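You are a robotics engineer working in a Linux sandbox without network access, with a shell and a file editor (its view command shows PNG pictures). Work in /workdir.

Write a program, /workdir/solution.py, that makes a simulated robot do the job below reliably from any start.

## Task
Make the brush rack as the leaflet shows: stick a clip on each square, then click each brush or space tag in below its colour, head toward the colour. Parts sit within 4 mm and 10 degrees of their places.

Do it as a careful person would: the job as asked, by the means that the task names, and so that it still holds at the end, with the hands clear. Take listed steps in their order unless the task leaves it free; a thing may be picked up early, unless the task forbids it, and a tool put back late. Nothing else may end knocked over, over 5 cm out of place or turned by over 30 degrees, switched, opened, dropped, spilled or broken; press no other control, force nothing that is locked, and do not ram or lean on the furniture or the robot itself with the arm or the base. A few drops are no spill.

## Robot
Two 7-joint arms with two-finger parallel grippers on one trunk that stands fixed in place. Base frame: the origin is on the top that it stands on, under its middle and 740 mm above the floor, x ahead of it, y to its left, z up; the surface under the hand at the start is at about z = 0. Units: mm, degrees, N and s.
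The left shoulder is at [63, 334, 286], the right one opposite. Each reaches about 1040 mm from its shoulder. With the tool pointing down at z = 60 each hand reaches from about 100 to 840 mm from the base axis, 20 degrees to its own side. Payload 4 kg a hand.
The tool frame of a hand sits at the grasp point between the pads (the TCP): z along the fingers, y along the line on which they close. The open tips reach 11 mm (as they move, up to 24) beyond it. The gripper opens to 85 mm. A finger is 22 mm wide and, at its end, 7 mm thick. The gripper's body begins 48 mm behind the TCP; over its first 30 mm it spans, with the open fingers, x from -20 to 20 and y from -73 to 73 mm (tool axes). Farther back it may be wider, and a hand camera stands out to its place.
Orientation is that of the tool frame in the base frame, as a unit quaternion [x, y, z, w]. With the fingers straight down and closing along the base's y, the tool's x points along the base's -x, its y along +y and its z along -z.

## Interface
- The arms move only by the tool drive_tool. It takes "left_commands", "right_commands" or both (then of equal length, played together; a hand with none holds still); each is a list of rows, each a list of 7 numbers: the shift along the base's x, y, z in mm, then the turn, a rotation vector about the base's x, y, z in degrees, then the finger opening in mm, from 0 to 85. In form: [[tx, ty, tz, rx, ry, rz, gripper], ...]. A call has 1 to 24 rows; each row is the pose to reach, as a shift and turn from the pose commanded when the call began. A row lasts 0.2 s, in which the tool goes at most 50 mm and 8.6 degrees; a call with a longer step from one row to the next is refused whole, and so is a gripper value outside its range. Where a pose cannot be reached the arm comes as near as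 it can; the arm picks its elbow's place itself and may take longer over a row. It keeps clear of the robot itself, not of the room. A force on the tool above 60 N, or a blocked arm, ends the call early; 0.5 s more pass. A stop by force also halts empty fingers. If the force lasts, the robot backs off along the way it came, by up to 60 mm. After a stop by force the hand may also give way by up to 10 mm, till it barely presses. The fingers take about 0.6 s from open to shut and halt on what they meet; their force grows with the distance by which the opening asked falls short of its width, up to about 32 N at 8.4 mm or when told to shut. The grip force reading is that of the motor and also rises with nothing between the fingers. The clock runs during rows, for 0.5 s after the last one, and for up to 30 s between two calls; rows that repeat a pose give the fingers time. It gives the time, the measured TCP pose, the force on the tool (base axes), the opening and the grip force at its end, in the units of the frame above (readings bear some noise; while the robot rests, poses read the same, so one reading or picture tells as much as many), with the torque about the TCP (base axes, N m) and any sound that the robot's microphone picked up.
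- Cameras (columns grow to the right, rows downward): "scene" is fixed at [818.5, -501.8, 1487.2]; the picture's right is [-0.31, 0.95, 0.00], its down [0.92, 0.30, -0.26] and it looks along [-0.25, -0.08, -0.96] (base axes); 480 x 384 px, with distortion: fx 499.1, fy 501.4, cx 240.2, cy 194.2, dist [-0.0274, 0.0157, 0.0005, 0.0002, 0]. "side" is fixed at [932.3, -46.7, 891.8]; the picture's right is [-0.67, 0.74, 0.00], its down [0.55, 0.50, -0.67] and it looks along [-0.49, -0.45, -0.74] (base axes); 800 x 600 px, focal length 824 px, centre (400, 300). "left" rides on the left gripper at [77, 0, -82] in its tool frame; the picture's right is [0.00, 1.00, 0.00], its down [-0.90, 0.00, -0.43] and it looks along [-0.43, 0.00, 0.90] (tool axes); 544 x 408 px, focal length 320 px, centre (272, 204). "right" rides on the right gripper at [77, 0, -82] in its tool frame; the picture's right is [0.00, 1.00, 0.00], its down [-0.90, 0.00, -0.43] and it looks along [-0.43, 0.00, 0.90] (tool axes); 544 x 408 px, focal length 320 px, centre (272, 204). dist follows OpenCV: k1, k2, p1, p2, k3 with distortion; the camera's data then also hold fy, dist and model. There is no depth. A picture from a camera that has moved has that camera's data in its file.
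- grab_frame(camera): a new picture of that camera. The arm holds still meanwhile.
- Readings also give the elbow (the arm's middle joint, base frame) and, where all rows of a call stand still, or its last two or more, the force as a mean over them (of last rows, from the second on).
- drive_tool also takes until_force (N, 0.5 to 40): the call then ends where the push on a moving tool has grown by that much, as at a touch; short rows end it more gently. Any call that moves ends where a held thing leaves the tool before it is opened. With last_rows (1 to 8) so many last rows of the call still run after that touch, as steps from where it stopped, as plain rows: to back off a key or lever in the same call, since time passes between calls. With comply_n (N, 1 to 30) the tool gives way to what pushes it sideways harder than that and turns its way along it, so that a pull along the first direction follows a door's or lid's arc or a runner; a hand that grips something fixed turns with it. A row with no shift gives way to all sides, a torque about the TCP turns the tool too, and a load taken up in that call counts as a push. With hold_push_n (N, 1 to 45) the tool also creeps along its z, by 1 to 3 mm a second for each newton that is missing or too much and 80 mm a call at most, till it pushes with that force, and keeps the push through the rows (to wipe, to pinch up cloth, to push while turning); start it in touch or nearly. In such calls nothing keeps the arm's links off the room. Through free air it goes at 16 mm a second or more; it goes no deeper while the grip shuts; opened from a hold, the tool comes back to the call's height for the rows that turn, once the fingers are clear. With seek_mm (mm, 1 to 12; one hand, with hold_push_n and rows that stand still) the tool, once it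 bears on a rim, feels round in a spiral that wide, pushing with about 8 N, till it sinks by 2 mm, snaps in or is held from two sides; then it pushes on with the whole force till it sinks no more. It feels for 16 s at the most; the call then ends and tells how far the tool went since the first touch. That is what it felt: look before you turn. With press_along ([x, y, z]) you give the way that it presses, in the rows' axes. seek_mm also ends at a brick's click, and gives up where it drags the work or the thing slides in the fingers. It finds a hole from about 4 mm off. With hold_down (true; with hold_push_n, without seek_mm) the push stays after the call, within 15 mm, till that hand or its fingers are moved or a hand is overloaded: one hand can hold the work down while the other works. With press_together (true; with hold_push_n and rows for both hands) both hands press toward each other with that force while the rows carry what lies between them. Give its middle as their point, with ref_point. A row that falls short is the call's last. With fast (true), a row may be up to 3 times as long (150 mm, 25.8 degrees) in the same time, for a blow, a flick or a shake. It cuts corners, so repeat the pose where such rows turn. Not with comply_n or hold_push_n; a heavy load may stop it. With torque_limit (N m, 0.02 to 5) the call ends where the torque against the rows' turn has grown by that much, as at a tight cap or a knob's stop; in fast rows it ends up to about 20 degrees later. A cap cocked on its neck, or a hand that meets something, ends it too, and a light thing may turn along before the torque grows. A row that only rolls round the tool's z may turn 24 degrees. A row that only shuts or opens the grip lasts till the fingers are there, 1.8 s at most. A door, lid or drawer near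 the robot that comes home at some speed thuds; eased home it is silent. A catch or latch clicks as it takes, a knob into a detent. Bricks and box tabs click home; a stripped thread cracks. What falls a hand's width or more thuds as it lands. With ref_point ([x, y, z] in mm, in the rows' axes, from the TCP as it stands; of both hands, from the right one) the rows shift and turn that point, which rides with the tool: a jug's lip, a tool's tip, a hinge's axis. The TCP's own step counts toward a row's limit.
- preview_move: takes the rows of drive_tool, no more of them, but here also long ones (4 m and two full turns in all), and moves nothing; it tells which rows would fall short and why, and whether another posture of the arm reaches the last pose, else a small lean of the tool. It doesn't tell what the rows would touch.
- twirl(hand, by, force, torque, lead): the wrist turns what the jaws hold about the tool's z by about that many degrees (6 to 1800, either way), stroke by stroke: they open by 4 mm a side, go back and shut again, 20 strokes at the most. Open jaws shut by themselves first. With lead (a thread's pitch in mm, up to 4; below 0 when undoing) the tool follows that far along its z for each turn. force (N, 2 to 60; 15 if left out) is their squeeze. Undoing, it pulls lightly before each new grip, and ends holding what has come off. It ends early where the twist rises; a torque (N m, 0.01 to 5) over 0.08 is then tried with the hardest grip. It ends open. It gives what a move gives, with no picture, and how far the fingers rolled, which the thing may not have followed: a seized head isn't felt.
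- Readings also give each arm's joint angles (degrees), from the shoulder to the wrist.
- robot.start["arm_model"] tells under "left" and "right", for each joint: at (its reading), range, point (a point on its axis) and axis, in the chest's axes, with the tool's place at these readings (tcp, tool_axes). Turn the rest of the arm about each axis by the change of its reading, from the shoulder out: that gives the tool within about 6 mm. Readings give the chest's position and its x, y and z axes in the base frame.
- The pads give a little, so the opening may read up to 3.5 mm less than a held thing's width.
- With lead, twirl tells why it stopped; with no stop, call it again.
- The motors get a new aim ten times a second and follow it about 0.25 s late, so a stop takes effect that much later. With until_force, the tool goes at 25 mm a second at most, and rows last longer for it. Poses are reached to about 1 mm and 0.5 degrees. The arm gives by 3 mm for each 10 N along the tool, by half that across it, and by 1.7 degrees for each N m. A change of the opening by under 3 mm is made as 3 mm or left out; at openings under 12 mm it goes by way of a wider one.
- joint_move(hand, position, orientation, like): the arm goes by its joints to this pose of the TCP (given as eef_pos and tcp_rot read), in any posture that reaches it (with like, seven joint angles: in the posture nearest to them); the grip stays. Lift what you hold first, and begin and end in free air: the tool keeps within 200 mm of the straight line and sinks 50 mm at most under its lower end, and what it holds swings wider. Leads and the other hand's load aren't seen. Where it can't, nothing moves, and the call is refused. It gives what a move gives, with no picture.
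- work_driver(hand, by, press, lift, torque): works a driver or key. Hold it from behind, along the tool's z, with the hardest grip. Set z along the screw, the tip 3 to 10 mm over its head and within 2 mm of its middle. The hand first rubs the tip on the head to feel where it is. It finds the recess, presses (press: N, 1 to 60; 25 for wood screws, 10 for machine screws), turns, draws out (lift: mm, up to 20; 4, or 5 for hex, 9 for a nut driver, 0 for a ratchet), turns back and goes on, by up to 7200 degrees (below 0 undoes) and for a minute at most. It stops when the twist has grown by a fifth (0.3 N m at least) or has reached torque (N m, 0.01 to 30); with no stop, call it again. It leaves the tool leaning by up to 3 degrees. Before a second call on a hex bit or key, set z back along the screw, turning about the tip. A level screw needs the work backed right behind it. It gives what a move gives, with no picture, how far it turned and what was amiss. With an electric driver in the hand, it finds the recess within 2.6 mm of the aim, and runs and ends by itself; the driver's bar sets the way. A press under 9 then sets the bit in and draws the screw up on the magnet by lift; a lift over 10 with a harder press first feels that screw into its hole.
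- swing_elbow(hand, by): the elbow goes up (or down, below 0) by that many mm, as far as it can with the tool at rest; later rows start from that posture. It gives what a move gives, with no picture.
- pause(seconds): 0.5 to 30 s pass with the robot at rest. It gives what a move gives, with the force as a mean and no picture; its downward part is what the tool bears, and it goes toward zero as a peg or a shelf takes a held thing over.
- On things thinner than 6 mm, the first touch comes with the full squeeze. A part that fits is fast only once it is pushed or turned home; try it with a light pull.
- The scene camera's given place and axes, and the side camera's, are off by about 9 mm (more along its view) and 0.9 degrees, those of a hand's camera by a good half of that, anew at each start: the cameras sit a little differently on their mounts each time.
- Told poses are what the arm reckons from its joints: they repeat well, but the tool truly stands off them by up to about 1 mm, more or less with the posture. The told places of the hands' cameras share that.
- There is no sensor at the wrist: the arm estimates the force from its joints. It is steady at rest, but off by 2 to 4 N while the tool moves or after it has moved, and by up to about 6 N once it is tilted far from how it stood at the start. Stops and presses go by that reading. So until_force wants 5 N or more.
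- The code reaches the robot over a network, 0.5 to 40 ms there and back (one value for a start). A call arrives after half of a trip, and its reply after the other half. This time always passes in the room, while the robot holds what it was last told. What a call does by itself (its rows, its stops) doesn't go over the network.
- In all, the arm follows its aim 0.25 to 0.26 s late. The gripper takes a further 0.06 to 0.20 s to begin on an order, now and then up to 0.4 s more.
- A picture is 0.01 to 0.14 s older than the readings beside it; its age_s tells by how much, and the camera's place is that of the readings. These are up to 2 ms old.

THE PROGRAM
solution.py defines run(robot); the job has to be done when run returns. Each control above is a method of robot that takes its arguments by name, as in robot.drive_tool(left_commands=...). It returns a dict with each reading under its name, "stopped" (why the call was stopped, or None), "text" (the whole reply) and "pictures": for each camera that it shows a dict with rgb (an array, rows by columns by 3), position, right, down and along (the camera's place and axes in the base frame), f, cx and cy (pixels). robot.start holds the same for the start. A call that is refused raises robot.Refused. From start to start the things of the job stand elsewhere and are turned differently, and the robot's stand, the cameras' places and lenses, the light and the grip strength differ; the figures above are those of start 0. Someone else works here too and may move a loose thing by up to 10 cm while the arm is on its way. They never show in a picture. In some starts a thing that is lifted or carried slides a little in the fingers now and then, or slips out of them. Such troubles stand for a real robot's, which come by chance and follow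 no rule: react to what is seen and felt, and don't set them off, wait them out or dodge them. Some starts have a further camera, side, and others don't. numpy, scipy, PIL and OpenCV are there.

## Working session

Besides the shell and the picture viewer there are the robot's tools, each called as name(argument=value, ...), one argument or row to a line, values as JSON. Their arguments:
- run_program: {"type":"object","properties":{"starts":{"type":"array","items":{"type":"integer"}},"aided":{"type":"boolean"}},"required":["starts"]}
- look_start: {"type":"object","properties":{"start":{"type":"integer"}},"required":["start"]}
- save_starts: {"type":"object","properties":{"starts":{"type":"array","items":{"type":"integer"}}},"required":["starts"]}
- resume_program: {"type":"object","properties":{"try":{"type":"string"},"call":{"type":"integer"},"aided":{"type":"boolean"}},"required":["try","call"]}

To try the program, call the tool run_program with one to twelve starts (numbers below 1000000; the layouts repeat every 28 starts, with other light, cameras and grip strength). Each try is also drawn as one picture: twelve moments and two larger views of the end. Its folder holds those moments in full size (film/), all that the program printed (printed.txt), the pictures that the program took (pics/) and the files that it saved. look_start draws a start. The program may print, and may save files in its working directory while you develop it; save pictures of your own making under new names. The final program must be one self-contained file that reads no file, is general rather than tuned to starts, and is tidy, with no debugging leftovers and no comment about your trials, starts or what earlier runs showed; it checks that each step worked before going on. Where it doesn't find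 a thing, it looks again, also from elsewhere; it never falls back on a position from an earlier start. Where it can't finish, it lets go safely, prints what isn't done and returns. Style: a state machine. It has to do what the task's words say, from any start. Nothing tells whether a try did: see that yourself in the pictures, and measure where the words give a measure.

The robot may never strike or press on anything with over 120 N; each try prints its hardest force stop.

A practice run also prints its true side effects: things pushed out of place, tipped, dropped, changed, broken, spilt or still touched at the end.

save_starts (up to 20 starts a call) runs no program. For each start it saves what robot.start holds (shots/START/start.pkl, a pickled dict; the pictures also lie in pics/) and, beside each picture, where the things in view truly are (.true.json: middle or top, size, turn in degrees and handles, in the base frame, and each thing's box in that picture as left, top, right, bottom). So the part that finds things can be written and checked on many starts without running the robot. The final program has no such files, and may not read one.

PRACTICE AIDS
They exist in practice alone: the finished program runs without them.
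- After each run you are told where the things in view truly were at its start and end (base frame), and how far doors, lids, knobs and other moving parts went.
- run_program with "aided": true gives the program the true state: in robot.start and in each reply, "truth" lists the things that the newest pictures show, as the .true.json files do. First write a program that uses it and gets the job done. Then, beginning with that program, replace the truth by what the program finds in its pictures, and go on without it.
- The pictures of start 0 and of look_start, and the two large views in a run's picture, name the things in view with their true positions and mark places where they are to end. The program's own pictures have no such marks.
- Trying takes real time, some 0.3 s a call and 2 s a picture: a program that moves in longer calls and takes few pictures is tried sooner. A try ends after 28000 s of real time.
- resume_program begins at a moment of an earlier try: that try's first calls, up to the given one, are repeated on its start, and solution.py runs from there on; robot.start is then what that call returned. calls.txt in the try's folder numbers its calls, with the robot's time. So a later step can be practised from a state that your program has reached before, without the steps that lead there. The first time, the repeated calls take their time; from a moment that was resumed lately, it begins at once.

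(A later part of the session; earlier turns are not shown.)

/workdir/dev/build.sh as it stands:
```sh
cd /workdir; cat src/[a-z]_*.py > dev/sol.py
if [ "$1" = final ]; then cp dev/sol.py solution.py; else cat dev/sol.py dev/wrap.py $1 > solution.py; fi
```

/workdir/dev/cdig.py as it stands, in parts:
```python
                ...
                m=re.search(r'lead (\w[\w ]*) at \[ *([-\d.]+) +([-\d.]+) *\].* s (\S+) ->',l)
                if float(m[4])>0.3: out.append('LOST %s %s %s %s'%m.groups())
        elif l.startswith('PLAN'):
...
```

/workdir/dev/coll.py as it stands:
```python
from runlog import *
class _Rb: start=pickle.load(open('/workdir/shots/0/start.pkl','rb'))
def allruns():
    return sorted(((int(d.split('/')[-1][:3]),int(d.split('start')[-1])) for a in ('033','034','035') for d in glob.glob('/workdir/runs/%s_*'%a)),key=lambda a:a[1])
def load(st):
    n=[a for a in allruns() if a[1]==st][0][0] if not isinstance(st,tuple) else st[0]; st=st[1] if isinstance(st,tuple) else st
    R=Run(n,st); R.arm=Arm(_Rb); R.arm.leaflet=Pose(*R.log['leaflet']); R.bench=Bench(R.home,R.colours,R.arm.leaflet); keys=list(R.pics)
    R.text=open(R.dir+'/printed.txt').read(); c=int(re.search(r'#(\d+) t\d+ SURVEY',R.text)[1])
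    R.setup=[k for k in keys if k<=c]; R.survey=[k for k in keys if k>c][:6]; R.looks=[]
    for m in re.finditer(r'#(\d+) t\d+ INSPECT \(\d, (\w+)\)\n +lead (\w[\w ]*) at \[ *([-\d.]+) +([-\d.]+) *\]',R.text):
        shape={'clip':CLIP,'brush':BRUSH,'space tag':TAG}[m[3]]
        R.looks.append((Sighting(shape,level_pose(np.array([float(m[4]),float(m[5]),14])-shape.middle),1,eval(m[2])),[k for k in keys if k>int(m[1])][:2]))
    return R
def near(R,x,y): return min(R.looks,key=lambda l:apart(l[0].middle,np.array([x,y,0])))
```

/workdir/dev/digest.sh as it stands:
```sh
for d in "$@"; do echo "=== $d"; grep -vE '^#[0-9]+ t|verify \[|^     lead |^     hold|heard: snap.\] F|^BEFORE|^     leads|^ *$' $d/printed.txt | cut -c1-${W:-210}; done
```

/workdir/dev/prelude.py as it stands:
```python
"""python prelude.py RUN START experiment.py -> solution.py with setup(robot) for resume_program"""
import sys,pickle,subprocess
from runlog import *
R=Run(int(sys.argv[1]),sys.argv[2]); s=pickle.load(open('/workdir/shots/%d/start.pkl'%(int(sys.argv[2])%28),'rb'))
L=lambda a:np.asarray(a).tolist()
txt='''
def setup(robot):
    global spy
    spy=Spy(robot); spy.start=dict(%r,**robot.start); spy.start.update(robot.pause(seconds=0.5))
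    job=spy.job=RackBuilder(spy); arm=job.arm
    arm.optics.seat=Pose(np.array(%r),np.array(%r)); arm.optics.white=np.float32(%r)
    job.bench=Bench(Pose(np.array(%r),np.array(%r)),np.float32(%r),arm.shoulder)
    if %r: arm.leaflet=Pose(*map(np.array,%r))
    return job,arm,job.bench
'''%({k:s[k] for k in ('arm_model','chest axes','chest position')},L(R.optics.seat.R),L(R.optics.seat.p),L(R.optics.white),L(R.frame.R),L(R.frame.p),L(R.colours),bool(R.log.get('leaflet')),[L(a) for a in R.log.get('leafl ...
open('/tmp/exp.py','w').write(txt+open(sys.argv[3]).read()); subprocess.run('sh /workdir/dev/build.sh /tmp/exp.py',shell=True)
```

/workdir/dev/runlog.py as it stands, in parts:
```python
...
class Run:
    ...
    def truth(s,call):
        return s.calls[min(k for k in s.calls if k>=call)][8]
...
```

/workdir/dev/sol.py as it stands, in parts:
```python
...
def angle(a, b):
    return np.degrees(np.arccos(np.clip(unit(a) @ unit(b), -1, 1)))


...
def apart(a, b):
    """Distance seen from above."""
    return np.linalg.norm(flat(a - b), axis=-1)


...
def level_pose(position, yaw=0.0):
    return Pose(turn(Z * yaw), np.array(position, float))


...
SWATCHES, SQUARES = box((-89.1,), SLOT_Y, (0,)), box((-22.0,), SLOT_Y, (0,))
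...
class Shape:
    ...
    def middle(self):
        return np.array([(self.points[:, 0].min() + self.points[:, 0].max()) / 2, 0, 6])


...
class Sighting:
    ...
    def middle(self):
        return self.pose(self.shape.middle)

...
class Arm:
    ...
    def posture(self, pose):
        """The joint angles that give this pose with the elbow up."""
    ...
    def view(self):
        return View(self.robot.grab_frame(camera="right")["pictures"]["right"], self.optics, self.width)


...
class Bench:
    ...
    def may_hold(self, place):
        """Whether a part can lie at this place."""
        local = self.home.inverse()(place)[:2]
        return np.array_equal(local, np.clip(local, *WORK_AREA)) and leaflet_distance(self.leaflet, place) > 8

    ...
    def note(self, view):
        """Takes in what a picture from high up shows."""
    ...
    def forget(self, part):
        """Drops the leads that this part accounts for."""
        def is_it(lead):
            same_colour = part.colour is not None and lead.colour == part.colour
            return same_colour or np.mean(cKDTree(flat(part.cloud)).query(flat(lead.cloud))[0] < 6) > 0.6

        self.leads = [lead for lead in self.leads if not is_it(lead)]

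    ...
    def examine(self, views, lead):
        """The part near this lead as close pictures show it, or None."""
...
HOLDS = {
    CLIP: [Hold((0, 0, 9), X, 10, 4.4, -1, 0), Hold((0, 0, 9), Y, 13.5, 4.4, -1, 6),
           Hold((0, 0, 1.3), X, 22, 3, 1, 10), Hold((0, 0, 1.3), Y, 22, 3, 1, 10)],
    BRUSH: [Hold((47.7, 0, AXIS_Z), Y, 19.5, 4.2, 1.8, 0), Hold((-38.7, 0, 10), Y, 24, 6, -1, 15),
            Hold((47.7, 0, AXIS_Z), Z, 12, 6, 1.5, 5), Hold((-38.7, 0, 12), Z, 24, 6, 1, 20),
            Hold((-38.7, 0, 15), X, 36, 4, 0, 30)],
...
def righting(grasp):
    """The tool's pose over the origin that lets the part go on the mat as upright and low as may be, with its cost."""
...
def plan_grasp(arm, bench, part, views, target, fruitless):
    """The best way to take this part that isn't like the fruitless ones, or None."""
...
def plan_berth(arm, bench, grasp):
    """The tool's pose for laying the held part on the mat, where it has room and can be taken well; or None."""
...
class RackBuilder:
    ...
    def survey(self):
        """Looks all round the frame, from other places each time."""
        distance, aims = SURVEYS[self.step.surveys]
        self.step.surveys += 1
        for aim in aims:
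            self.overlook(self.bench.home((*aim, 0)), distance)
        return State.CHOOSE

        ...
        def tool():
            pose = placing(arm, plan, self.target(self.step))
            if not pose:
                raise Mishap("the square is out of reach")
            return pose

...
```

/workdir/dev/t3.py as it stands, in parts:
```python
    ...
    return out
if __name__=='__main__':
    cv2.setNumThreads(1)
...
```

```bash
cd /workdir/dev; sed -i 's/np.float32(%r),arm.shoulder)/np.float32(%r),None)/; s/if %r: arm.leaflet=Pose/if %r: arm.leaflet=job.bench.leaflet=Pose/' prelude.py; cat > t5.py <<'EOF'
from coll import *
import time
from multiprocessing import Pool
def job(a):
    R=load(a); b=R.bench; arm=R.arm; out=[]
    for k in R.survey: b.note(R.view(k))
    T=np.array([t['centre'] for t in R.truth(R.survey[0]) if 'clip' in t['name']])
    cl=sorted([l for l in b.leads if l.colour is None],key=lambda l:-l.score)
    out.append(' '.join('%s%.2f'%('' if apart(T,l.middle).min()<10 else 'F',l.score) for l in cl))
    keep=list(b.leads); n=0
    for lead,ks in R.looks:
        V=[R.view(k) for k in ks]; part=b.examine(V,lead)
        if not part:
            if lead.colour is not None or apart(T,lead.middle).min()<10: out.append('LOST %s %s'%(lead.shape.name,lead.middle))
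            continue
        d='%s %s tilt %.0f s %.2f'%(part.shape.name,part.middle.round(),part.pose.tilt,part.score)
        if part.colour is None and apart(T,part.middle).min()>3: out.append('FALSE '+d+' zone %s'%b.may_hold(part.middle)); continue
        b.leads=list(keep); b.forget(part); t=time.time(); arm.pose=V[1].tool
        g=plan_grasp(arm,b,part,V,b.frame@level_pose(SQUARES[part.colour or 0]),[])
        if not g: out.append('NONE '+d+' %.1fs'%(time.time()-t))
        elif not g.direct:
            h=[h is g.hold for h in HOLDS[g.shape]].index(True); lean=angle(g.tool.R@Z,-Z); be=plan_berth(arm,b,g)
            if h or lean>22 or be is None: out.append(d+' h%d lean %.0f j %s askew %s bite %.1f -> tilt %.0f berth %s %.1fs'%(h,lean,arm.posture(g.tool).round(),np.degrees(np.arcsin((part.pose.R@g.hold.axis@g.tool.R)[[0,2]])).round(),24.3-g.held(g.hold.point)[2],(righting(g)[0]@g.held).tilt,be is not None,time.time()-t))
    print('==',a[1],'\n   '.join(out),flush=True)
if __name__=='__main__':
    cv2.setNumThreads(1); sel=list(map(int,sys.argv[1:]))
    Pool(2).map(job,[a for a in allruns() if not sel or a[1] in sel],1)
EOF
time OMP_NUM_THREADS=1 OPENBLAS_NUM_THREADS=1 python t5.py 22 23 19 14 8 5
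```

```text
== 8 0.68 0.66 0.63 0.58 0.41 0.41 0.41 0.41 F0.25 F0.20 F0.19 F0.19 F0.17 F0.17 F0.16 F0.14
   clip [ 655. -603.   11.] tilt 26 s 0.48 h1 lean 15 j [-27.  54.   0.  76.  -9.  37.  28.] askew [ 0. -2.] bite 3.8 -> tilt 6 berth True 4.7s
   LOST space tag [ 612.7 -846.    14. ]
   brush [ 597. -939.   16.] tilt 1 s 0.87 h0 lean 30 j [-55.  78.   0.  25. -26.  59.  60.] askew [-13.  -7.] bite 5.4 -> tilt 0 berth True 2.1s
== 5 0.69 0.66 0.65 0.65 0.64 0.52 0.43 0.41
   brush [  476. -1069.    13.] tilt 3 s 0.90 h1 lean 30 j [-48.  77.   0.  26.  29.  62. -77.] askew [-2.  3.] bite 6.9 -> tilt 0 berth True 2.0s
   brush [  266. -1089.    10.] tilt 66 s 0.81 h4 lean 20 j [-69.  74.   0.  30.   8.  57. -23.] askew [-0.  1.] bite 5.6 -> tilt 31 berth True 2.8s
== 19 0.72 0.66 0.64 0.63 0.55 0.46 0.46 0.46 F0.39 F0.30 F0.26 F0.26 F0.24 F0.24 F0.23 F0.20 F0.18 F0.16 F0.14
   brush [ 227. -281.   14.] tilt 0 s 0.86 h1 lean 5 j [ 16.  29.   0. 141.  -0.  15.  -1.] askew [0. 0.] bite 6.3 -> tilt 0 berth True 1.7s
   clip [ 554. -815.   10.] tilt 22 s 0.49 h1 lean 18 j [-52.  73.   0.  31. -18.  79.  70.] askew [-0.  1.] bite 4.3 -> tilt 0 berth True 4.1s
   space tag [ 530. -948.   14.] tilt 0 s 0.79 h0 lean 40 j [-70.  83.   0.  19. -41.  78.  95.] askew [-0.  0.] bite 2.8 -> tilt 0 berth True 1.2s
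   brush [  314. -1054.    14.] tilt 0 s 0.89 h4 lean 10 j [-74.  72.   0.  30.   1.  68.  -7.] askew [ 0. -0.] bite 5.3 -> tilt 0 berth True 2.7s
== 14 0.62 0.49 0.49 0.48 0.46 0.42 0.32 F0.26 F0.23 F0.22 F0.20 F0.14 0.14
   clip [  496. -1014.    14.] tilt 0 s 0.42 h1 lean 20 j [-57.  73.   0.  32.   3.  55.  -8.] askew [-0. -0.] bite 4.4 -> tilt 5 berth True 1.5s
   brush [  241. -1080.    13.] tilt 9 s 0.86 h0 lean 35 j [-61.  77.   0.  30.  37.  71.  87.] askew [-5. -7.] bite 3.5 -> tilt 0 berth True 1.9s
   space tag [  423. -1099.    14.] tilt 0 s 0.75 h0 lean 55 j [-46.  89.   0.  18.  58.  68. -94.] askew [-0. -0.] bite 2.6 -> tilt 0 berth True 1.0s
== 23 0.65 0.64 0.64 0.60 0.57 0.54 0.51 0.37 F0.27 F0.22 F0.16 F0.14
   brush [ 560. -467.    6.] tilt 0 s 0.77 h4 lean 0 j [-9. 45.  0. 94.  0. 41. 12.] askew [0. 0.] bite 5.3 -> tilt 0 berth True 3.4s
   clip [ 559. -666.    6.] tilt 0 s 0.47 h1 lean 0 j [-34.  56.   0.  71.   0.  54.  36.] askew [15. -0.] bite 4.4 -> tilt 0 berth True 3.3s
   clip [  462. -1051.    14.] tilt 0 s 0.46 h1 lean 20 j [-61.  77.   0.  23.  -0.  60.   0.] askew [0. 0.] bite 4.4 -> tilt 5 berth True 1.4s
   brush [  252. -1071.    14.] tilt 0 s 0.87 h1 lean 11 j [-83.  75.   0.  26. -10.  73.  84.] askew [ 1. -5.] bite 5.9 -> tilt 0 berth True 2.8s
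== 22 0.65 0.61 0.52 0.51 0.47 0.42 0.37 F0.23 0.23 F0.23 F0.19 F0.18 F0.15
   space tag [ 189. -348.   10.] tilt 31 s 0.76 h0 lean 41 j [ 56.  46.   0. 142.  35.  34. -22.] askew [ 4. 25.] bite 2.2 -> tilt 0 berth True 1.2s
   clip [ 550. -618.   10.] tilt 23 s 0.42 h3 lean 10 j [-34.  48.   0.  90. -10.  34.  44.] askew [ 0. -1.] bite 3.3 -> tilt 8 berth True 7.3s
   space tag [ 528. -978.   14.] tilt 0 s 0.82 h0 lean 25 j [-45.  75.   0.  30.  24.  64. -68.] askew [-0.  0.] bite 3.2 -> tilt 0 berth True 0.9s
   brush [  416. -1060.    14.] tilt 0 s 0.82 h0 lean 25 j [-60.  78.   0.  23.  14.  58. -34.] askew [-0. -0.] bite 3.2 -> tilt 0 berth True 1.4s
   brush [  243. -1062.    14.] tilt 0 s 0.87 h1 lean 5 j [-72.  74.   0.  28.  -1.  74. -77.] askew [0. 5.] bite 6.9 -> tilt 0 berth True 2.2s
real	1m47.125s
user	3m25.851s
sys	0m0.784s
```

```bash
cd /workdir; ls runs | tail -3; grep -n "612" runs/03[345]_start8/printed.txt | cut -c1-260; sh dev/build.sh; python -c "import ast;ast.parse(open('solution.py').read())"; tail -3 solution.py | cut -c1-100; grep -c nearly_reaches solution.py
```

```text
035_start23
035_start26
035_start27
48:     lead space tag at [ 612.7 -846. ] head 10 tilt 4 z 7.2 s 0.88 -> None | true clip [618.0, -790.0, 15.0] yaw -98.0 tilt 0
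    o,b=job.arm.optics,job.bench
    _pk.dump(dict(seat=(o.seat.R,o.seat.p),white=o.white,colours=b and b.colours,frame=b and (b.fram
    print(' '*3000)
2
```

run_program(
  starts=[4,5,8,14,19,22,23,24],
  aided=true,
)

```text
start 4: the program ran to its end; ended at 1206 s after 804 calls; force stops 0; side effects: none; picture: runs/036_start4/film.png
truly, at the start (base frame, mm): beaded brush frame middle [432.0, -550.0, 15.0], turned 90.0 degrees; adhesive brush clip middle [565.0, -927.0, 15.0], turned -23.0 degrees; adhesive brush clip middle [599.0, -738.0, 15.0], turned 125.0 degrees; adhesive brush clip middle [639.0, -587.0, 15.0], turned -175.0 degrees; adhesive brush clip middle [619.0, -432.0, 15.0], turned -111.0 degrees; adhesive brush clip middle [601.0, -809.0, 15.0], turned 121.0 degrees; adhesive brush clip middle [652.0, -382.0, 12.0], turned -158.0 degrees; adhesive brush clip middle [660.0, -673.0, 11.0], turned 117.0 degrees; adhesive brush clip middle [635.0, -311.0, 15.0], turned 50.0 degrees; ink brush middle [415.0, -181.0, 20.0], turned 87.0 degrees; space tag middle [556.0, -262.0, 14.0], turned -104.0 degrees; ink brush middle [377.0, -848.0, 20.0], turned 94.0 degrees; ink brush middle [410.0, -301.0, 20.0], turned 88.0 degrees; space tag middle [614.0, -877.0, 14.0], turned -97.0 degrees; ink brush middle [452.0, -991.0, 16.0], turned 29.0 degrees; ink brush middle [405.0, -239.0, 20.0], turned 92.0 degrees
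truly, at the end (base frame, mm): beaded brush frame middle [433.0, -551.0, 15.0], turned 90.0 degrees; adhesive brush clip middle [412.0, -663.0, 24.0], turned -90.0 degrees; adhesive brush clip middle [411.0, -393.0, 24.0], turned 90.0 degrees; adhesive brush clip middle [411.0, -618.0, 24.0], turned 90.0 degrees; adhesive brush clip middle [411.0, -528.0, 24.0], turned 90.0 degrees; adhesive brush clip middle [411.0, -708.0, 24.0], turned 89.0 degrees; adhesive brush clip middle [411.0, -483.0, 24.0], turned 90.0 degrees; adhesive brush clip middle [411.0, -438.0, 24.0], turned 90.0 degrees; adhesive brush clip middle [412.0, -574.0, 24.0], turned -90.0 degrees; ink brush middle [428.0, -708.0, 29.0], turned 89.0 degrees; space tag middle [425.0, -662.0, 23.0], turned 92.0 degrees; ink brush middle [429.0, -618.0, 29.0], turned 91.0 degrees; ink brush middle [430.0, -574.0, 29.0], turned 90.0 degrees; space tag middle [424.0, -528.0, 23.0], turned 90.0 degrees; ink brush middle [429.0, -483.0, 29.0], turned 90.0 degrees; ink brush middle [429.0, -438.0, 29.0], turned 91.0 degrees

start 5: the program ran to its end; ended at 1285 s after 788 calls; force stops 0; side effects: none; picture: runs/036_start5/film.png
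truly, at the start (base frame, mm): beaded brush frame middle [332.0, -650.0, 15.0], turned 90.0 degrees; adhesive brush clip middle [393.0, -1035.0, 15.0], turned 169.0 degrees; adhesive brush clip middle [530.0, -887.0, 15.0], turned -165.0 degrees; adhesive brush clip middle [557.0, -710.0, 11.0], turned -5.0 degrees; adhesive brush clip middle [508.0, -518.0, 15.0], turned -175.0 degrees; adhesive brush clip middle [517.0, -421.0, 15.0], turned 127.0 degrees; adhesive brush clip middle [512.0, -556.0, 15.0], turned -83.0 degrees; adhesive brush clip middle [507.0, -259.0, 15.0], turned 34.0 degrees; adhesive brush clip middle [348.0, -338.0, 15.0], turned 62.0 degrees; ink brush middle [279.0, -293.0, 20.0], turned 87.0 degrees; space tag middle [515.0, -342.0, 14.0], turned -91.0 degrees; ink brush middle [249.0, -987.0, 20.0], turned -144.0 degrees; ink brush middle [210.0, -380.0, 17.0], turned 76.0 degrees; space tag middle [341.0, -943.0, 14.0], turned -14.0 degrees; ink brush middle [476.0, -1069.0, 19.0], turned -24.0 degrees; ink brush middle [300.0, -238.0, 20.0], turned -93.0 degrees
truly, at the end (base frame, mm): beaded brush frame middle [334.0, -650.0, 15.0], turned 90.0 degrees; adhesive brush clip middle [313.0, -718.0, 24.0], turned 90.0 degrees; adhesive brush clip middle [312.0, -673.0, 24.0], turned -90.0 degrees; adhesive brush clip middle [312.0, -582.0, 24.0], turned -89.0 degrees; adhesive brush clip middle [312.0, -536.0, 24.0], turned 91.0 degrees; adhesive brush clip middle [313.0, -761.0, 24.0], turned 91.0 degrees; adhesive brush clip middle [310.0, -492.0, 24.0], turned -89.0 degrees; adhesive brush clip middle [312.0, -626.0, 24.0], turned -90.0 degrees; adhesive brush clip middle [313.0, -805.0, 24.0], turned -89.0 degrees; ink brush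 middle [331.0, -805.0, 29.0], turned 91.0 degrees; space tag middle [326.0, -761.0, 23.0], turned 90.0 degrees; ink brush middle [330.0, -718.0, 29.0], turned 91.0 degrees; ink brush middle [330.0, -672.0, 29.0], turned 93.0 degrees; space tag middle [325.0, -626.0, 23.0], turned 91.0 degrees; ink brush middle [330.0, -582.0, 29.0], turned 91.0 degrees; ink brush middle [330.0, -536.0, 29.0], turned 90.0 degrees

start 8: the program ran to its end; ended at 1422 s after 868 calls; force stops 0; side effects: none; picture: runs/036_start8/film.png
truly, at the start (base frame, mm): beaded brush frame middle [432.0, -550.0, 15.0], turned 90.0 degrees; adhesive brush clip middle [591.0, -545.0, 15.0], turned -109.0 degrees; adhesive brush clip middle [655.0, -602.0, 11.0], turned 85.0 degrees; adhesive brush clip middle [581.0, -620.0, 15.0], turned 163.0 degrees; adhesive brush clip middle [618.0, -790.0, 15.0], turned -98.0 degrees; adhesive brush clip middle [482.0, -315.0, 15.0], turned -89.0 degrees; adhesive brush clip middle [607.0, -743.0, 15.0], turned 145.0 degrees; adhesive brush clip middle [548.0, -137.0, 15.0], turned 83.0 degrees; adhesive brush clip middle [509.0, -248.0, 15.0], turned -2.0 degrees; ink brush middle [435.0, -153.0, 20.0], turned -111.0 degrees; space tag middle [623.0, -186.0, 14.0], turned -25.0 degrees; ink brush middle [596.0, -939.0, 20.0], turned 99.0 degrees; ink brush middle [370.0, -311.0, 20.0], turned 87.0 degrees; space tag middle [613.0, -846.0, 14.0], turned 101.0 degrees; ink brush middle [325.0, -945.0, 20.0], turned -55.0 degrees; ink brush middle [385.0, -243.0, 20.0], turned -86.0 degrees
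truly, at the end (base frame, mm): beaded brush frame middle [433.0, -550.0, 15.0], turned 90.0 degrees; adhesive brush clip middle [411.0, -483.0, 24.0], turned -89.0 degrees; adhesive brush clip middle [411.0, -394.0, 24.0], turned -89.0 degrees; adhesive brush clip middle [412.0, -528.0, 24.0], turned 91.0 degrees; adhesive brush clip middle [412.0, -619.0, 24.0], turned 90.0 degrees; adhesive brush clip middle [413.0, -710.0, 24.0], turned 90.0 degrees; adhesive brush clip middle [411.0, -438.0, 24.0], turned 91.0 degrees; adhesive brush clip middle [412.0, -664.0, 24.0], turned -90.0 degrees; adhesive brush clip middle [412.0, -573.0, 24.0], turned -90.0 degrees; ink brush middle [430.0, -710.0, 29.0], turned 90.0 degrees; space tag middle [425.0, -664.0, 23.0], turned 90.0 degrees; ink brush middle [430.0, -619.0, 29.0], turned 91.0 degrees; ink brush middle [429.0, -573.0, 29.0], turned 90.0 degrees; space tag middle [425.0, -528.0, 23.0], turned 91.0 degrees; ink brush middle [429.0, -483.0, 29.0], turned 91.0 degrees; ink brush middle [429.0, -438.0, 29.0], turned 88.0 degrees

start 14: the program ran to its end; ended at 1359 s after 855 calls; force stops 0; side effects: none; picture: runs/036_start14/film.png
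truly, at the start (base frame, mm): beaded brush frame middle [333.0, -670.0, 15.0], turned 91.0 degrees; adhesive brush clip middle [496.0, -1015.0, 15.0], turned 27.0 degrees; adhesive brush clip middle [557.0, -594.0, 11.0], turned 75.0 degrees; adhesive brush clip middle [484.0, -815.0, 15.0], turned 177.0 degrees; adhesive brush clip middle [553.0, -691.0, 12.0], turned -175.0 degrees; adhesive brush clip middle [480.0, -589.0, 15.0], turned 131.0 degrees; adhesive brush clip middle [552.0, -540.0, 12.0], turned 55.0 degrees; adhesive brush clip middle [499.0, -632.0, 15.0], turned -5.0 degrees; adhesive brush clip middle [557.0, -762.0, 12.0], turned -118.0 degrees; ink brush middle [542.0, -292.0, 17.0], turned -166.0 degrees; space tag middle [451.0, -277.0, 14.0], turned 155.0 degrees; ink brush middle [322.0, -981.0, 20.0], turned 89.0 degrees; ink brush middle [306.0, -421.0, 20.0], turned 89.0 degrees; space tag middle [423.0, -1100.0, 14.0], turned 151.0 degrees; ink brush middle [240.0, -1081.0, 18.0], turned 128.0 degrees; ink brush middle [384.0, -224.0, 16.0], turned 178.0 degrees
truly, at the end (base frame, mm): beaded brush frame middle [335.0, -670.0, 15.0], turned 91.0 degrees; adhesive brush clip middle [315.0, -826.0, 24.0], turned -89.0 degrees; adhesive brush clip middle [314.0, -692.0, 24.0], turned -89.0 degrees; adhesive brush clip middle [313.0, -648.0, 24.0], turned 92.0 degrees; adhesive brush clip middle [312.0, -604.0, 24.0], turned 91.0 degrees; adhesive brush clip middle [311.0, -558.0, 24.0], turned 91.0 degrees; adhesive brush clip middle [316.0, -784.0, 24.0], turned 91.0 degrees; adhesive brush clip middle [311.0, -513.0, 24.0], turned -89.0 degrees; adhesive brush clip middle [315.0, -738.0, 24.0], turned -89.0 degrees; ink brush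 middle [333.0, -825.0, 29.0], turned 91.0 degrees; space tag middle [329.0, -783.0, 23.0], turned 92.0 degrees; ink brush middle [333.0, -737.0, 29.0], turned 91.0 degrees; ink brush middle [331.0, -691.0, 29.0], turned 92.0 degrees; space tag middle [326.0, -647.0, 23.0], turned 92.0 degrees; ink brush middle [330.0, -603.0, 29.0], turned 91.0 degrees; ink brush middle [329.0, -557.0, 29.0], turned 92.0 degrees

start 19: the program ran to its end; ended at 1265 s after 810 calls; force stops 0; side effects: none; picture: runs/036_start19/film.png
truly, at the start (base frame, mm): beaded brush frame middle [332.0, -650.0, 15.0], turned 90.0 degrees; adhesive brush clip middle [420.0, -1022.0, 15.0], turned 97.0 degrees; adhesive brush clip middle [555.0, -814.0, 11.0], turned -74.0 degrees; adhesive brush clip middle [476.0, -586.0, 15.0], turned 175.0 degrees; adhesive brush clip middle [530.0, -638.0, 15.0], turned 121.0 degrees; adhesive brush clip middle [544.0, -337.0, 15.0], turned 158.0 degrees; adhesive brush clip middle [492.0, -480.0, 15.0], turned 48.0 degrees; adhesive brush clip middle [481.0, -269.0, 15.0], turned 14.0 degrees; adhesive brush clip middle [538.0, -393.0, 15.0], turned -124.0 degrees; ink brush middle [228.0, -281.0, 19.0], turned -75.0 degrees; space tag middle [472.0, -341.0, 14.0], turned 2.0 degrees; ink brush middle [314.0, -961.0, 20.0], turned 88.0 degrees; ink brush middle [263.0, -411.0, 20.0], turned -90.0 degrees; space tag middle [530.0, -948.0, 14.0], turned -74.0 degrees; ink brush middle [314.0, -1054.0, 20.0], turned 99.0 degrees; ink brush middle [305.0, -339.0, 20.0], turned 92.0 degrees
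truly, at the end (base frame, mm): beaded brush frame middle [333.0, -651.0, 15.0], turned 90.0 degrees; adhesive brush clip middle [311.0, -808.0, 24.0], turned -89.0 degrees; adhesive brush clip middle [310.0, -630.0, 24.0], turned -89.0 degrees; adhesive brush clip middle [310.0, -584.0, 24.0], turned 90.0 degrees; adhesive brush clip middle [310.0, -495.0, 24.0], turned 91.0 degrees; adhesive brush clip middle [310.0, -674.0, 24.0], turned 90.0 degrees; adhesive brush clip middle [309.0, -540.0, 24.0], turned -89.0 degrees; adhesive brush clip middle [311.0, -719.0, 24.0], turned -89.0 degrees; adhesive brush clip middle [311.0, -764.0, 24.0], turned 90.0 degrees; ink brush middle [329.0, -808.0, 29.0], turned 90.0 degrees; space tag middle [324.0, -763.0, 23.0], turned 91.0 degrees; ink brush middle [329.0, -719.0, 29.0], turned 91.0 degrees; ink brush middle [327.0, -674.0, 29.0], turned 90.0 degrees; space tag middle [323.0, -629.0, 23.0], turned 91.0 degrees; ink brush middle [328.0, -584.0, 29.0], turned 90.0 degrees; ink brush middle [327.0, -540.0, 29.0], turned 90.0 degrees

start 22: the program ran to its end; ended at 1297 s after 821 calls; force stops 0; side effects: none; picture: runs/036_start22/film.png
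truly, at the start (base frame, mm): beaded brush frame middle [326.0, -654.0, 15.0], turned 90.0 degrees; adhesive brush clip middle [532.0, -552.0, 15.0], turned 161.0 degrees; adhesive brush clip middle [313.0, -940.0, 15.0], turned -144.0 degrees; adhesive brush clip middle [550.0, -618.0, 11.0], turned 93.0 degrees; adhesive brush clip middle [496.0, -612.0, 15.0], turned 54.0 degrees; adhesive brush clip middle [504.0, -809.0, 15.0], turned -150.0 degrees; adhesive brush clip middle [543.0, -673.0, 13.0], turned 36.0 degrees; adhesive brush clip middle [552.0, -763.0, 10.0], turned 174.0 degrees; adhesive brush clip middle [369.0, -274.0, 15.0], turned -84.0 degrees; ink brush middle [442.0, -342.0, 20.0], turned -166.0 degrees; space tag middle [190.0, -348.0, 10.0], turned 179.0 degrees; ink brush middle [417.0, -1060.0, 20.0], turned 1.0 degrees; ink brush middle [303.0, -405.0, 20.0], turned 88.0 degrees; space tag middle [529.0, -978.0, 14.0], turned 166.0 degrees; ink brush middle [243.0, -1061.0, 20.0], turned -59.0 degrees; ink brush middle [298.0, -344.0, 20.0], turned 92.0 degrees
truly, at the end (base frame, mm): beaded brush frame middle [326.0, -655.0, 15.0], turned 90.0 degrees; adhesive brush clip middle [305.0, -723.0, 24.0], turned 91.0 degrees; adhesive brush clip middle [305.0, -812.0, 24.0], turned -90.0 degrees; adhesive brush clip middle [304.0, -588.0, 24.0], turned 90.0 degrees; adhesive brush clip middle [303.0, -498.0, 24.0], turned -89.0 degrees; adhesive brush clip middle [303.0, -543.0, 24.0], turned 91.0 degrees; adhesive brush clip middle [304.0, -632.0, 24.0], turned 90.0 degrees; adhesive brush clip middle [304.0, -677.0, 24.0], turned 91.0 degrees; adhesive brush clip middle [305.0, -767.0, 24.0], turned 90.0 degrees; ink brush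 middle [323.0, -812.0, 29.0], turned 91.0 degrees; space tag middle [318.0, -767.0, 23.0], turned 92.0 degrees; ink brush middle [323.0, -723.0, 29.0], turned 90.0 degrees; ink brush middle [322.0, -677.0, 29.0], turned 90.0 degrees; space tag middle [318.0, -632.0, 23.0], turned 91.0 degrees; ink brush middle [321.0, -588.0, 29.0], turned 91.0 degrees; ink brush middle [321.0, -543.0, 29.0], turned 91.0 degrees

start 23: the program ran to its end; ended at 1190 s after 784 calls; force stops 0; side effects: none; picture: runs/036_start23/film.png
truly, at the start (base frame, mm): beaded brush frame middle [332.0, -650.0, 15.0], turned 90.0 degrees; adhesive brush clip middle [462.0, -1051.0, 15.0], turned 29.0 degrees; adhesive brush clip middle [484.0, -508.0, 15.0], turned 92.0 degrees; adhesive brush clip middle [559.0, -667.0, 7.0], turned -103.0 degrees; adhesive brush clip middle [540.0, -820.0, 15.0], turned 12.0 degrees; adhesive brush clip middle [472.0, -415.0, 15.0], turned 40.0 degrees; adhesive brush clip middle [489.0, -562.0, 15.0], turned -86.0 degrees; adhesive brush clip middle [540.0, -592.0, 15.0], turned -64.0 degrees; adhesive brush clip middle [415.0, -409.0, 15.0], turned 163.0 degrees; ink brush middle [392.0, -276.0, 20.0], turned -111.0 degrees; space tag middle [460.0, -349.0, 14.0], turned 95.0 degrees; ink brush middle [398.0, -954.0, 20.0], turned -130.0 degrees; ink brush middle [560.0, -467.0, 12.0], turned 2.0 degrees; space tag middle [522.0, -908.0, 14.0], turned 143.0 degrees; ink brush middle [252.0, -1072.0, 20.0], turned 88.0 degrees; ink brush middle [305.0, -339.0, 20.0], turned 92.0 degrees
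truly, at the end (base frame, mm): beaded brush frame middle [333.0, -651.0, 15.0], turned 90.0 degrees; adhesive brush clip middle [310.0, -719.0, 24.0], turned 90.0 degrees; adhesive brush clip middle [311.0, -583.0, 24.0], turned 91.0 degrees; adhesive brush clip middle [310.0, -539.0, 24.0], turned -90.0 degrees; adhesive brush clip middle [311.0, -628.0, 24.0], turned -90.0 degrees; adhesive brush clip middle [312.0, -808.0, 24.0], turned -89.0 degrees; adhesive brush clip middle [310.0, -493.0, 24.0], turned -89.0 degrees; adhesive brush clip middle [311.0, -674.0, 24.0], turned -90.0 degrees; adhesive brush clip middle [311.0, -764.0, 24.0], turned 90.0 degrees; ink brush middle [329.0, -808.0, 29.0], turned 90.0 degrees; space tag middle [324.0, -763.0, 23.0], turned 91.0 degrees; ink brush middle [328.0, -718.0, 29.0], turned 90.0 degrees; ink brush middle [328.0, -674.0, 29.0], turned 90.0 degrees; space tag middle [324.0, -628.0, 23.0], turned 91.0 degrees; ink brush middle [329.0, -583.0, 29.0], turned 90.0 degrees; ink brush middle [328.0, -539.0, 29.0], turned 90.0 degrees

start 24: the program ran to its end; ended at 1348 s after 854 calls; force stops 0; side effects: none; picture: runs/036_start24/film.png
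truly, at the start (base frame, mm): beaded brush frame middle [332.0, -700.0, 15.0], turned 90.0 degrees; adhesive brush clip middle [447.0, -944.0, 15.0], turned 8.0 degrees; adhesive brush clip middle [530.0, -1076.0, 15.0], turned -101.0 degrees; adhesive brush clip middle [512.0, -736.0, 15.0], turned -63.0 degrees; adhesive brush clip middle [517.0, -475.0, 15.0], turned -57.0 degrees; adhesive brush clip middle [484.0, -679.0, 15.0], turned -110.0 degrees; adhesive brush clip middle [559.0, -347.0, 11.0], turned 75.0 degrees; adhesive brush clip middle [500.0, -614.0, 15.0], turned 50.0 degrees; adhesive brush clip middle [380.0, -282.0, 15.0], turned -136.0 degrees; ink brush middle [315.0, -331.0, 20.0], turned 87.0 degrees; space tag middle [466.0, -332.0, 14.0], turned 69.0 degrees; ink brush middle [170.0, -1028.0, 16.0], turned -90.0 degrees; ink brush middle [310.0, -451.0, 20.0], turned 88.0 degrees; space tag middle [506.0, -914.0, 14.0], turned 157.0 degrees; ink brush middle [209.0, -1118.0, 18.0], turned -48.0 degrees; ink brush middle [194.0, -344.0, 12.0], turned 1.0 degrees
truly, at the end (base frame, mm): beaded brush frame middle [331.0, -701.0, 15.0], turned 90.0 degrees; adhesive brush clip middle [309.0, -770.0, 24.0], turned -90.0 degrees; adhesive brush clip middle [308.0, -858.0, 24.0], turned -90.0 degrees; adhesive brush clip middle [309.0, -679.0, 24.0], turned -90.0 degrees; adhesive brush clip middle [309.0, -724.0, 24.0], turned -90.0 degrees; adhesive brush clip middle [309.0, -589.0, 24.0], turned -90.0 degrees; adhesive brush clip middle [309.0, -633.0, 24.0], turned 90.0 degrees; adhesive brush clip middle [309.0, -544.0, 24.0], turned -89.0 degrees; adhesive brush clip middle [309.0, -814.0, 24.0], turned 90.0 degrees; ink brush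 middle [326.0, -858.0, 29.0], turned 89.0 degrees; space tag middle [322.0, -814.0, 23.0], turned 90.0 degrees; ink brush middle [326.0, -770.0, 29.0], turned 90.0 degrees; ink brush middle [326.0, -724.0, 29.0], turned 90.0 degrees; space tag middle [322.0, -679.0, 23.0], turned 90.0 degrees; ink brush middle [327.0, -633.0, 29.0], turned 90.0 degrees; ink brush middle [327.0, -589.0, 29.0], turned 90.0 degrees
```

```bash
cd /workdir; sh dev/digest.sh runs/036_*
```

```text
=== runs/036_start14
The rack is complete.
SUMMARY calls 836 sim 1325 s real 1657 s mishaps 0 fitted 16
SPENT {'drive_tool': 961, 'joint_move': 550, 'grab_frame': 74}
AUDIT before n=15 bad=[]
AUDIT after n=15 bad=[]
=== runs/036_start19
     #218 SLID [-0.1  0.2  0.3] tilt 16 -> 11 w 10.3
The rack is complete.
SUMMARY calls 791 sim 1231 s real 1537 s mishaps 0 fitted 16
SPENT {'drive_tool': 890, 'joint_move': 523, 'grab_frame': 76}
AUDIT before n=15 bad=[]
AUDIT after n=15 bad=[]
=== runs/036_start22
grasp, the brush or tag of square 5: the fingers didn't close on the part as they should
The rack is complete.
SUMMARY calls 802 sim 1263 s real 1541 s mishaps 1 fitted 16
SPENT {'drive_tool': 884, 'joint_move': 516, 'grab_frame': 75}
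AUDIT before n=15 bad=[]
AUDIT after n=15 bad=[]
=== runs/036_start23
     #165 SLID [-2.  -2.1 51.7] tilt 0 -> 0 w 0.0
     #165 ['stopped in row 5 (right hand): the held thing left the tool; the commanded pose is now the measured one'] F [0.2, -2.1, -0.5] w 0.0 [540.3, -820.2, 88.5]
grasp, the clip of square 4: the part slipped out of the fingers
The rack is complete.
SUMMARY calls 765 sim 1155 s real 1450 s mishaps 1 fitted 16
SPENT {'drive_tool': 860, 'joint_move': 463, 'grab_frame': 72}
AUDIT before n=15 bad=[]
AUDIT after n=15 bad=[]
=== runs/036_start24
     #101 SLID [-0.3  0.1  3.5] tilt 0 -> 0 w 10.0
     #279 SLID [ 8.8 -6.1 50.5] tilt 0 -> 0 w 0.0
     #279 ['stopped (right hand): the held thing left the tool; the commanded pose is now the measured one'] F [0.1, 0.5, 0.8] w 0.0 [440.3, -466.3, 87.2]
place, the clip of square 6: the part slipped out of the fingers
     #440 SLID [-11.7   2.9  60.3] tilt 5 -> 5 w 0.0
     #440 ['stopped in row 5 (right hand): the held thing left the tool; the commanded pose is now the measured one'] F [-1.0, -0.3, 0.7] w 0.0 [140.3, -1027.3, 87.7]
grasp, the brush or tag of square 3: the part slipped out of the fingers
     #513 SLID [ 0.2 -1.1  0.4] tilt 0 -> 8 w 18.9
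place, the brush or tag of square 4: the part has turned in the fingers
The rack is complete.
SUMMARY calls 835 sim 1315 s real 1599 s mishaps 3 fitted 16
SPENT {'drive_tool': 898, 'joint_move': 559, 'grab_frame': 84}
AUDIT before n=15 bad=[]
AUDIT after n=15 bad=[]
=== runs/036_start4
     #526 ['stopped in row 2 (right hand): the held thing left the tool; the commanded pose is now the measured one'] F [-0.4, -0.1, -0.5] w 0.0 [467.6, -1020.3, 38.0]
grasp, the brush or tag of square 6: the fingers didn't close on the part as they should
The rack is complete.
SUMMARY calls 785 sim 1171 s real 1481 s mishaps 1 fitted 16
SPENT {'drive_tool': 855, 'joint_move': 482, 'grab_frame': 87}
AUDIT before n=15 bad=[]
     #794 ['right hand out of reach, approached as far as the arm can: row 22 (row 22: joint 6 at its end (1 is at the shoulder); short by 6.0 mm and 2.0 degrees)'] F [-2.3, -3.1, 0.5] w 16.8 [435.1, -550.7, 20
AUDIT after n=15 bad=[]
=== runs/036_start5
     #41 SLID [-0.5 -2.   0. ] tilt 0 -> 1 w 9.9
     #181 SLID [ 2.   0.3 -0.6] tilt 0 -> 0 w 9.9
     #517 SLID [ 0.7 -0.8 -1.3] tilt 2 -> 11 w 18.3
     #532 SLID [-1.9 -0.3  0.6] tilt 0 -> 0 w 19.2
The rack is complete.
SUMMARY calls 769 sim 1251 s real 1485 s mishaps 0 fitted 16
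SPENT {'drive_tool': 824, 'joint_move': 536, 'grab_frame': 73}
AUDIT before n=15 bad=[]
AUDIT after n=15 bad=[]
=== runs/036_start8
     #78 SLID [ 0.5 -2.4 50.7] tilt 0 -> 0 w 0.0
     #78 ['stopped in row 5 (right hand): the held thing left the tool; the commanded pose is now the measured one'] F [-0.1, 0.7, 0.2] w 0.0 [509.2, -248.6, 87.7]
grasp, the clip of square 2: the part slipped out of the fingers
     #415 ['the right upper arm leant on something, up to 7 N'] F [0.4, 0.7, 1.6] w 37.6 [623.8, -934.8, 36.9]
     #416 ['the right upper arm leant on something, up to 8 N'] F [-0.7, -0.9, 9.6] w 9.2 [625.1, -938.2, 46.8]
grasp, the brush or tag of square 3: the fingers didn't close on the part as they should
The rack is complete.
SUMMARY calls 849 sim 1386 s real 1747 s mishaps 2 fitted 16
SPENT {'drive_tool': 984, 'joint_move': 599, 'grab_frame': 73}
AUDIT before n=15 bad=[]
     #858 ['right hand out of reach, approached as far as the arm can: row 22 (row 22: joint 6 at its end (1 is at the shoulder); short by 6.0 mm and 2.0 degrees)'] F [-3.7, -0.1, -1.1] w 16.8 [435.1, -551.6, 2
AUDIT after n=15 bad=[('clip', 0, -20.0, -2.5, 24.0, 0.0, 0)]
```

View /workdir/runs/036_start22/film.png

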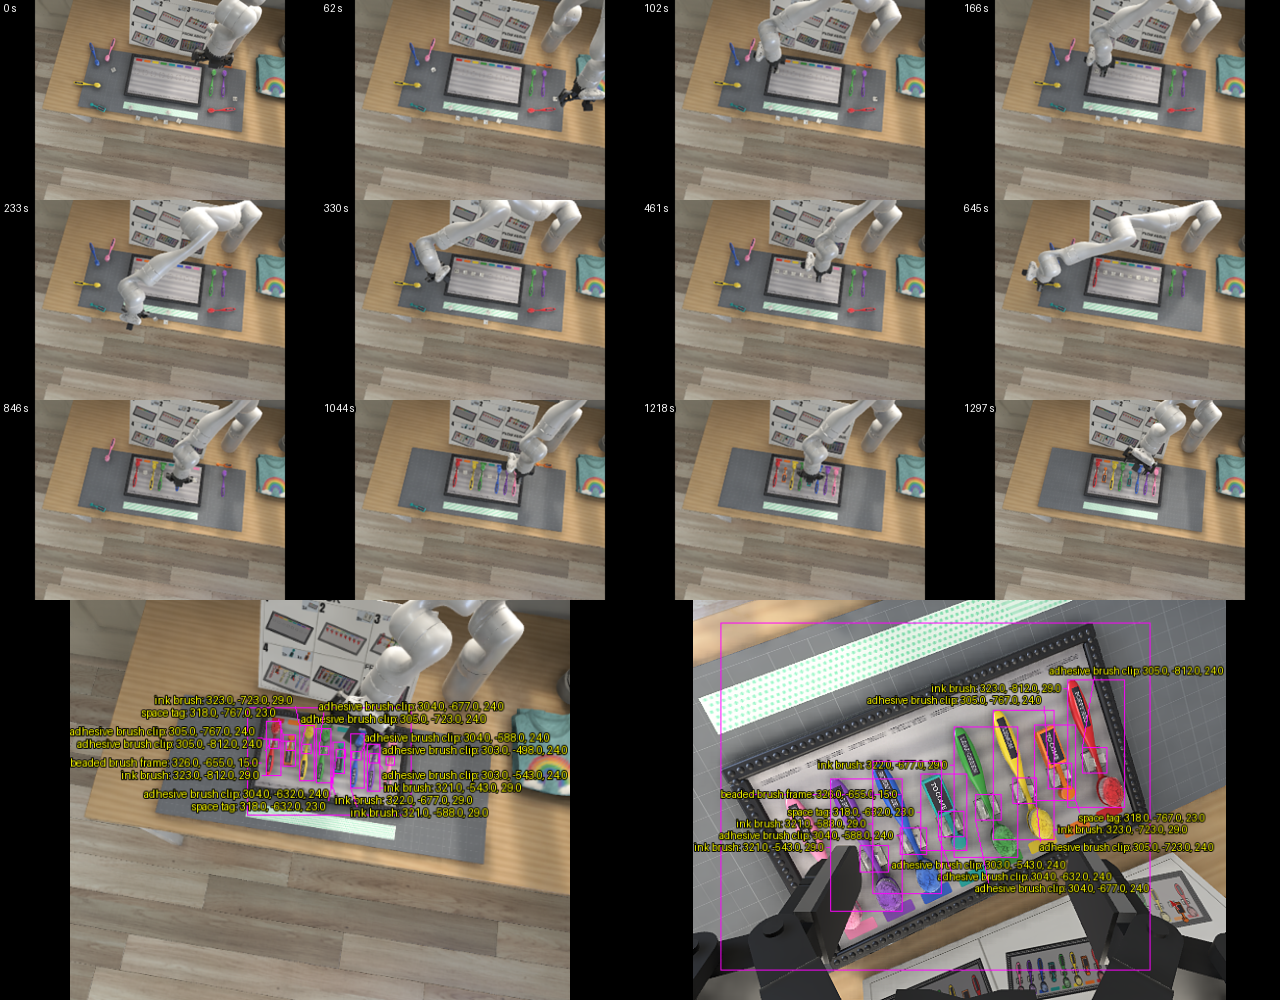

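```bash
cd /workdir; grep -n "verify" runs/036_start8/printed.txt | cut -c1-100 | head -40; sed -n '1,16p' runs/036_start8/printed.txt | cut -c1-260; grep -n -B6 -A16 "#415" runs/036_start8/printed.txt | cut -c1-280
```

```text
11:     #51 verify [-0.4 -0.6  0. ] head -0.9 tilt 0.0 s 0.45
12:     #66 verify [-0.4 -1.   0. ] head -1.3 tilt 0.0 s 0.46
27:     #103 verify [-0.  -0.9  0. ] head -0.5 tilt 0.0 s 0.48
28:     #117 verify [-0.  -0.9  0. ] head 0.1 tilt 0.0 s 0.48
40:     #154 verify [ 0.3 -0.7  0. ] head -0.1 tilt 0.0 s 0.48
41:     #168 verify [ 0.3 -0.5  0. ] head 0.1 tilt 0.0 s 0.47
48:     #191 verify [-0.  0.  0.] head 0.8 tilt 0.0 s 0.45
49:     #205 verify [-0.  -0.2  0. ] head -0.0 tilt 0.0 s 0.45
56:     #227 verify [ 0.1 -0.6  0. ] head 0.3 tilt 0.0 s 0.49
57:     #241 verify [ 0.1 -0.4  0. ] head 0.4 tilt 0.0 s 0.46
64:     #263 verify [0.  0.1 0. ] head -0.1 tilt 0.0 s 0.43
65:     #276 verify [-0.   0.2  0. ] head 0.0 tilt 0.0 s 0.45
72:     #299 verify [0.1 0.4 0. ] head 0.2 tilt 0.0 s 0.40
73:     #312 verify [ 0.2 -0.8  0. ] head 0.2 tilt 0.0 s 0.44
85:     #351 verify [ 0.  -0.9  0. ] head 0.2 tilt 0.0 s 0.48
86:     #364 verify [ 0.1 -0.8  0. ] head -0.3 tilt 0.0 s 0.49
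93:     #384 verify [ 0.3 -2.1  0. ] head -0.8 tilt 0.0 s 0.84
95:     #406 verify [ 0.5 -2.2  0. ] head -0.8 tilt 0.0 s 0.84
130:     #515 verify [-0.1 -0.2  0. ] head 0.4 tilt 0.0 s 0.84
132:     #535 verify [ 0.6 -0.6  0. ] head 0.4 tilt 0.0 s 0.85
139:     #555 verify [0.4 0.4 0. ] head -0.2 tilt 0.0 s 0.83
141:     #578 verify [ 0.2 -0.2  0. ] head -0.2 tilt 0.0 s 0.83
148:     #599 verify [-0.3  0.6  0. ] head 0.2 tilt 0.0 s 0.85
150:     #619 verify [0.2 0.2 0. ] head 0.4 tilt 0.0 s 0.85
162:     #653 verify [-0.3  0.3  0. ] head -1.9 tilt 0.0 s 0.85
164:     #674 verify [0.2 0.  0. ] head -1.9 tilt 0.0 s 0.84
171:     #695 verify [-0.4 -0.2  0. ] head -0.2 tilt 0.0 s 0.82
173:     #716 verify [-0.  -0.8  0. ] head -0.2 tilt 0.0 s 0.83
185:     #752 verify [-0.2 -0.4  0. ] head -1.1 tilt 0.0 s 0.85
187:     #774 verify [ 0.1 -1.   0. ] head -0.5 tilt 0.0 s 0.85
199:     #808 verify [0.  0.2 0. ] head 0.4 tilt 0.0 s 0.74
201:     #831 verify [-0.  -0.7  0. ] head 1.1 tilt 0.0 s 0.75
203:     #833 verify [ 0.5 -2.3  0. ] head -0.8 tilt 0.0 s 0.83
204:     #835 verify [ 0.1 -1.   0. ] head -0.6 tilt 0.0 s 0.84
205:     #837 verify [ 0.7 -0.5  0. ] head 0.4 tilt 0.0 s 0.84
206:     #839 verify [ 0.2 -0.3  0. ] head -0.1 tilt 0.0 s 0.82
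207:     #841 verify [ 0.  -0.4  0. ] head 1.0 tilt 0.0 s 0.76
208:     #843 verify [0.3 0.2 0. ] head 0.3 tilt 0.0 s 0.85
209:     #845 verify [0.3 0.1 0. ] head -1.9 tilt 0.0 s 0.85
210:     #847 verify [ 0.2 -0.7  0. ] head -0.2 tilt 0.0 s 0.83
#0 t0 MAKE_ROOM 
#2 t3 FIND_FRAME 
#16 t40 SURVEY (0, None)
     leads b6:0.89 s4:0.88 b0:0.87 b7:0.87 b2:0.84 b5:0.83 b3:0.82 s1:0.72 c:0.67 c:0.64 c:0.63 c:0.58 c:0.42 c:0.41 c:0.39 c:0.39 c:0.23 c:0.20 c:0.20 c:0.18 c:0.17 c:0.13 c:0.13
#28 t63 INSPECT (0, None)
     lead clip at [ 481.9 -314.6] head -179 tilt 0 z 8.0 s 0.67 -> clip at [ 481.8 -315.3] head 1 tilt 0 z 8.0 s 0.48 | true clip [482.0, -315.0, 15.0] yaw -89.0 tilt 0
#32 t71 GRASP (0, None)
     hold 0 direct [  2.  38.   0. 111.   0.  31.  89.] room 47 lean 0 askew [-0.  0.] w 9.9 pred [ 481.7 -314.8   64.8] 0 | true clip [481.0, -315.0, 65.0] yaw -89.0 tilt 0
#39 t83 PLACE (0, None)
#48 t100 FASTEN (0, None)
     #51 verify [-0.4 -0.6  0. ] head -0.9 tilt 0.0 s 0.45
     #66 verify [-0.4 -1.   0. ] head -1.3 tilt 0.0 s 0.46
#66 t116 INSPECT (1, None)
     lead clip at [ 508.7 -248. ] head 87 tilt 0 z 8.0 s 0.64 -> clip at [ 508.8 -248.4] head -92 tilt 0 z 8.0 s 0.47 | true clip [509.0, -248.0, 15.0] yaw -2.0 tilt 0
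#72 t126 GRASP (1, None)
     #78 SLID [ 0.5 -2.4 50.7] tilt 0 -> 0 w 0.0
93-     #384 verify [ 0.3 -2.1  0. ] head -0.8 tilt 0.0 s 0.84
94-     #390 ['heard: snap'] F [-3.3, 4.6, 11.0] w 0.0 [425.4, -708.9, 49.4]
95-     #406 verify [ 0.5 -2.2  0. ] head -0.8 tilt 0.0 s 0.84
96-#406 t621 INSPECT (2, 2)
97-     lead brush at [ 596.9 -939.4] head 9 tilt 1 z 9.3 s 0.84 -> brush at [ 597.6 -939.6] head 10 tilt 1 z 9.7 s 0.88 | true brush [597.0, -939.0, 20.0] yaw 100.0 tilt 0
98-#411 t630 GRASP (2, 2)
99:     #415 ['the right upper arm leant on something, up to 7 N'] F [0.4, 0.7, 1.6] w 37.6 [623.8, -934.8, 36.9]
100-     #416 ['the right upper arm leant on something, up to 8 N'] F [-0.7, -0.9, 9.6] w 9.2 [625.1, -938.2, 46.8]
101-     hold 0 rough [-55.  78.   0.  25. -26.  60.  60.] room 2 lean 30 askew [-13.5  -6.5] w 9.2 pred [ 597.3 -931.9   15.8] 1 | true brush [597.0, -933.0, 20.0] yaw 96.0 tilt 76
102-grasp, the brush or tag of square 3: the fingers didn't close on the part as they should
103-#416 t642 RECOVER (2, 2)
104-#421 t651 INSPECT (2, 2)
105-     lead brush at [ 597.3 -934.7] head 3 tilt 88 z 20.2 s 0.77 -> brush at [ 597.6 -935.3] head 3 tilt 97 z 21.0 s 0.80 | true brush [597.0, -929.0, 18.0] yaw -163.0 tilt 90
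106-#425 t656 GRASP (2, 2)
107-     hold 3 rough [-52.  70.   0.  38.  -3.  59.  57.] room 16 lean 14 askew [ 0.5 -3. ] w 24.4 pred [ 597.4 -935.4   72.7] 100 | true brush [597.0, -930.0, 71.0] yaw 175.0 tilt 90
108-#431 t672 SET_ASIDE (2, 2)
109-#438 t686 INSPECT (2, 2)
110-     lead brush at [ 512.2 -240.1] head -137 tilt 35 z 18.7 s 1.00 -> brush at [ 520.1 -249.1] head -134 tilt 91 z 17.4 s 0.63 | true brush [524.0, -252.0, 18.0] yaw 60.0 tilt 90
111-#444 t701 GRASP (2, 2)
112-     hold 2 rough [  8.  40.   0. 107.   0.  33.  38.] room 47 lean 0 askew [0.  1.5] w 10.6 pred [ 520.2 -249.    71.9] 90 | true brush [525.0, -253.0, 74.0] yaw 71.0 tilt 90
113-#450 t720 SET_ASIDE (2, 2)
114-#456 t737 INSPECT (2, 2)
115-     lead brush at [ 482.1 -190.1] head -0 tilt 35 z 24.8 s 1.00 -> brush at [ 483.3 -181.3] head -0 tilt 92 z 20.3 s 0.81 | true brush [483.0, -176.0, 18.0] yaw -166.0 tilt 90
```

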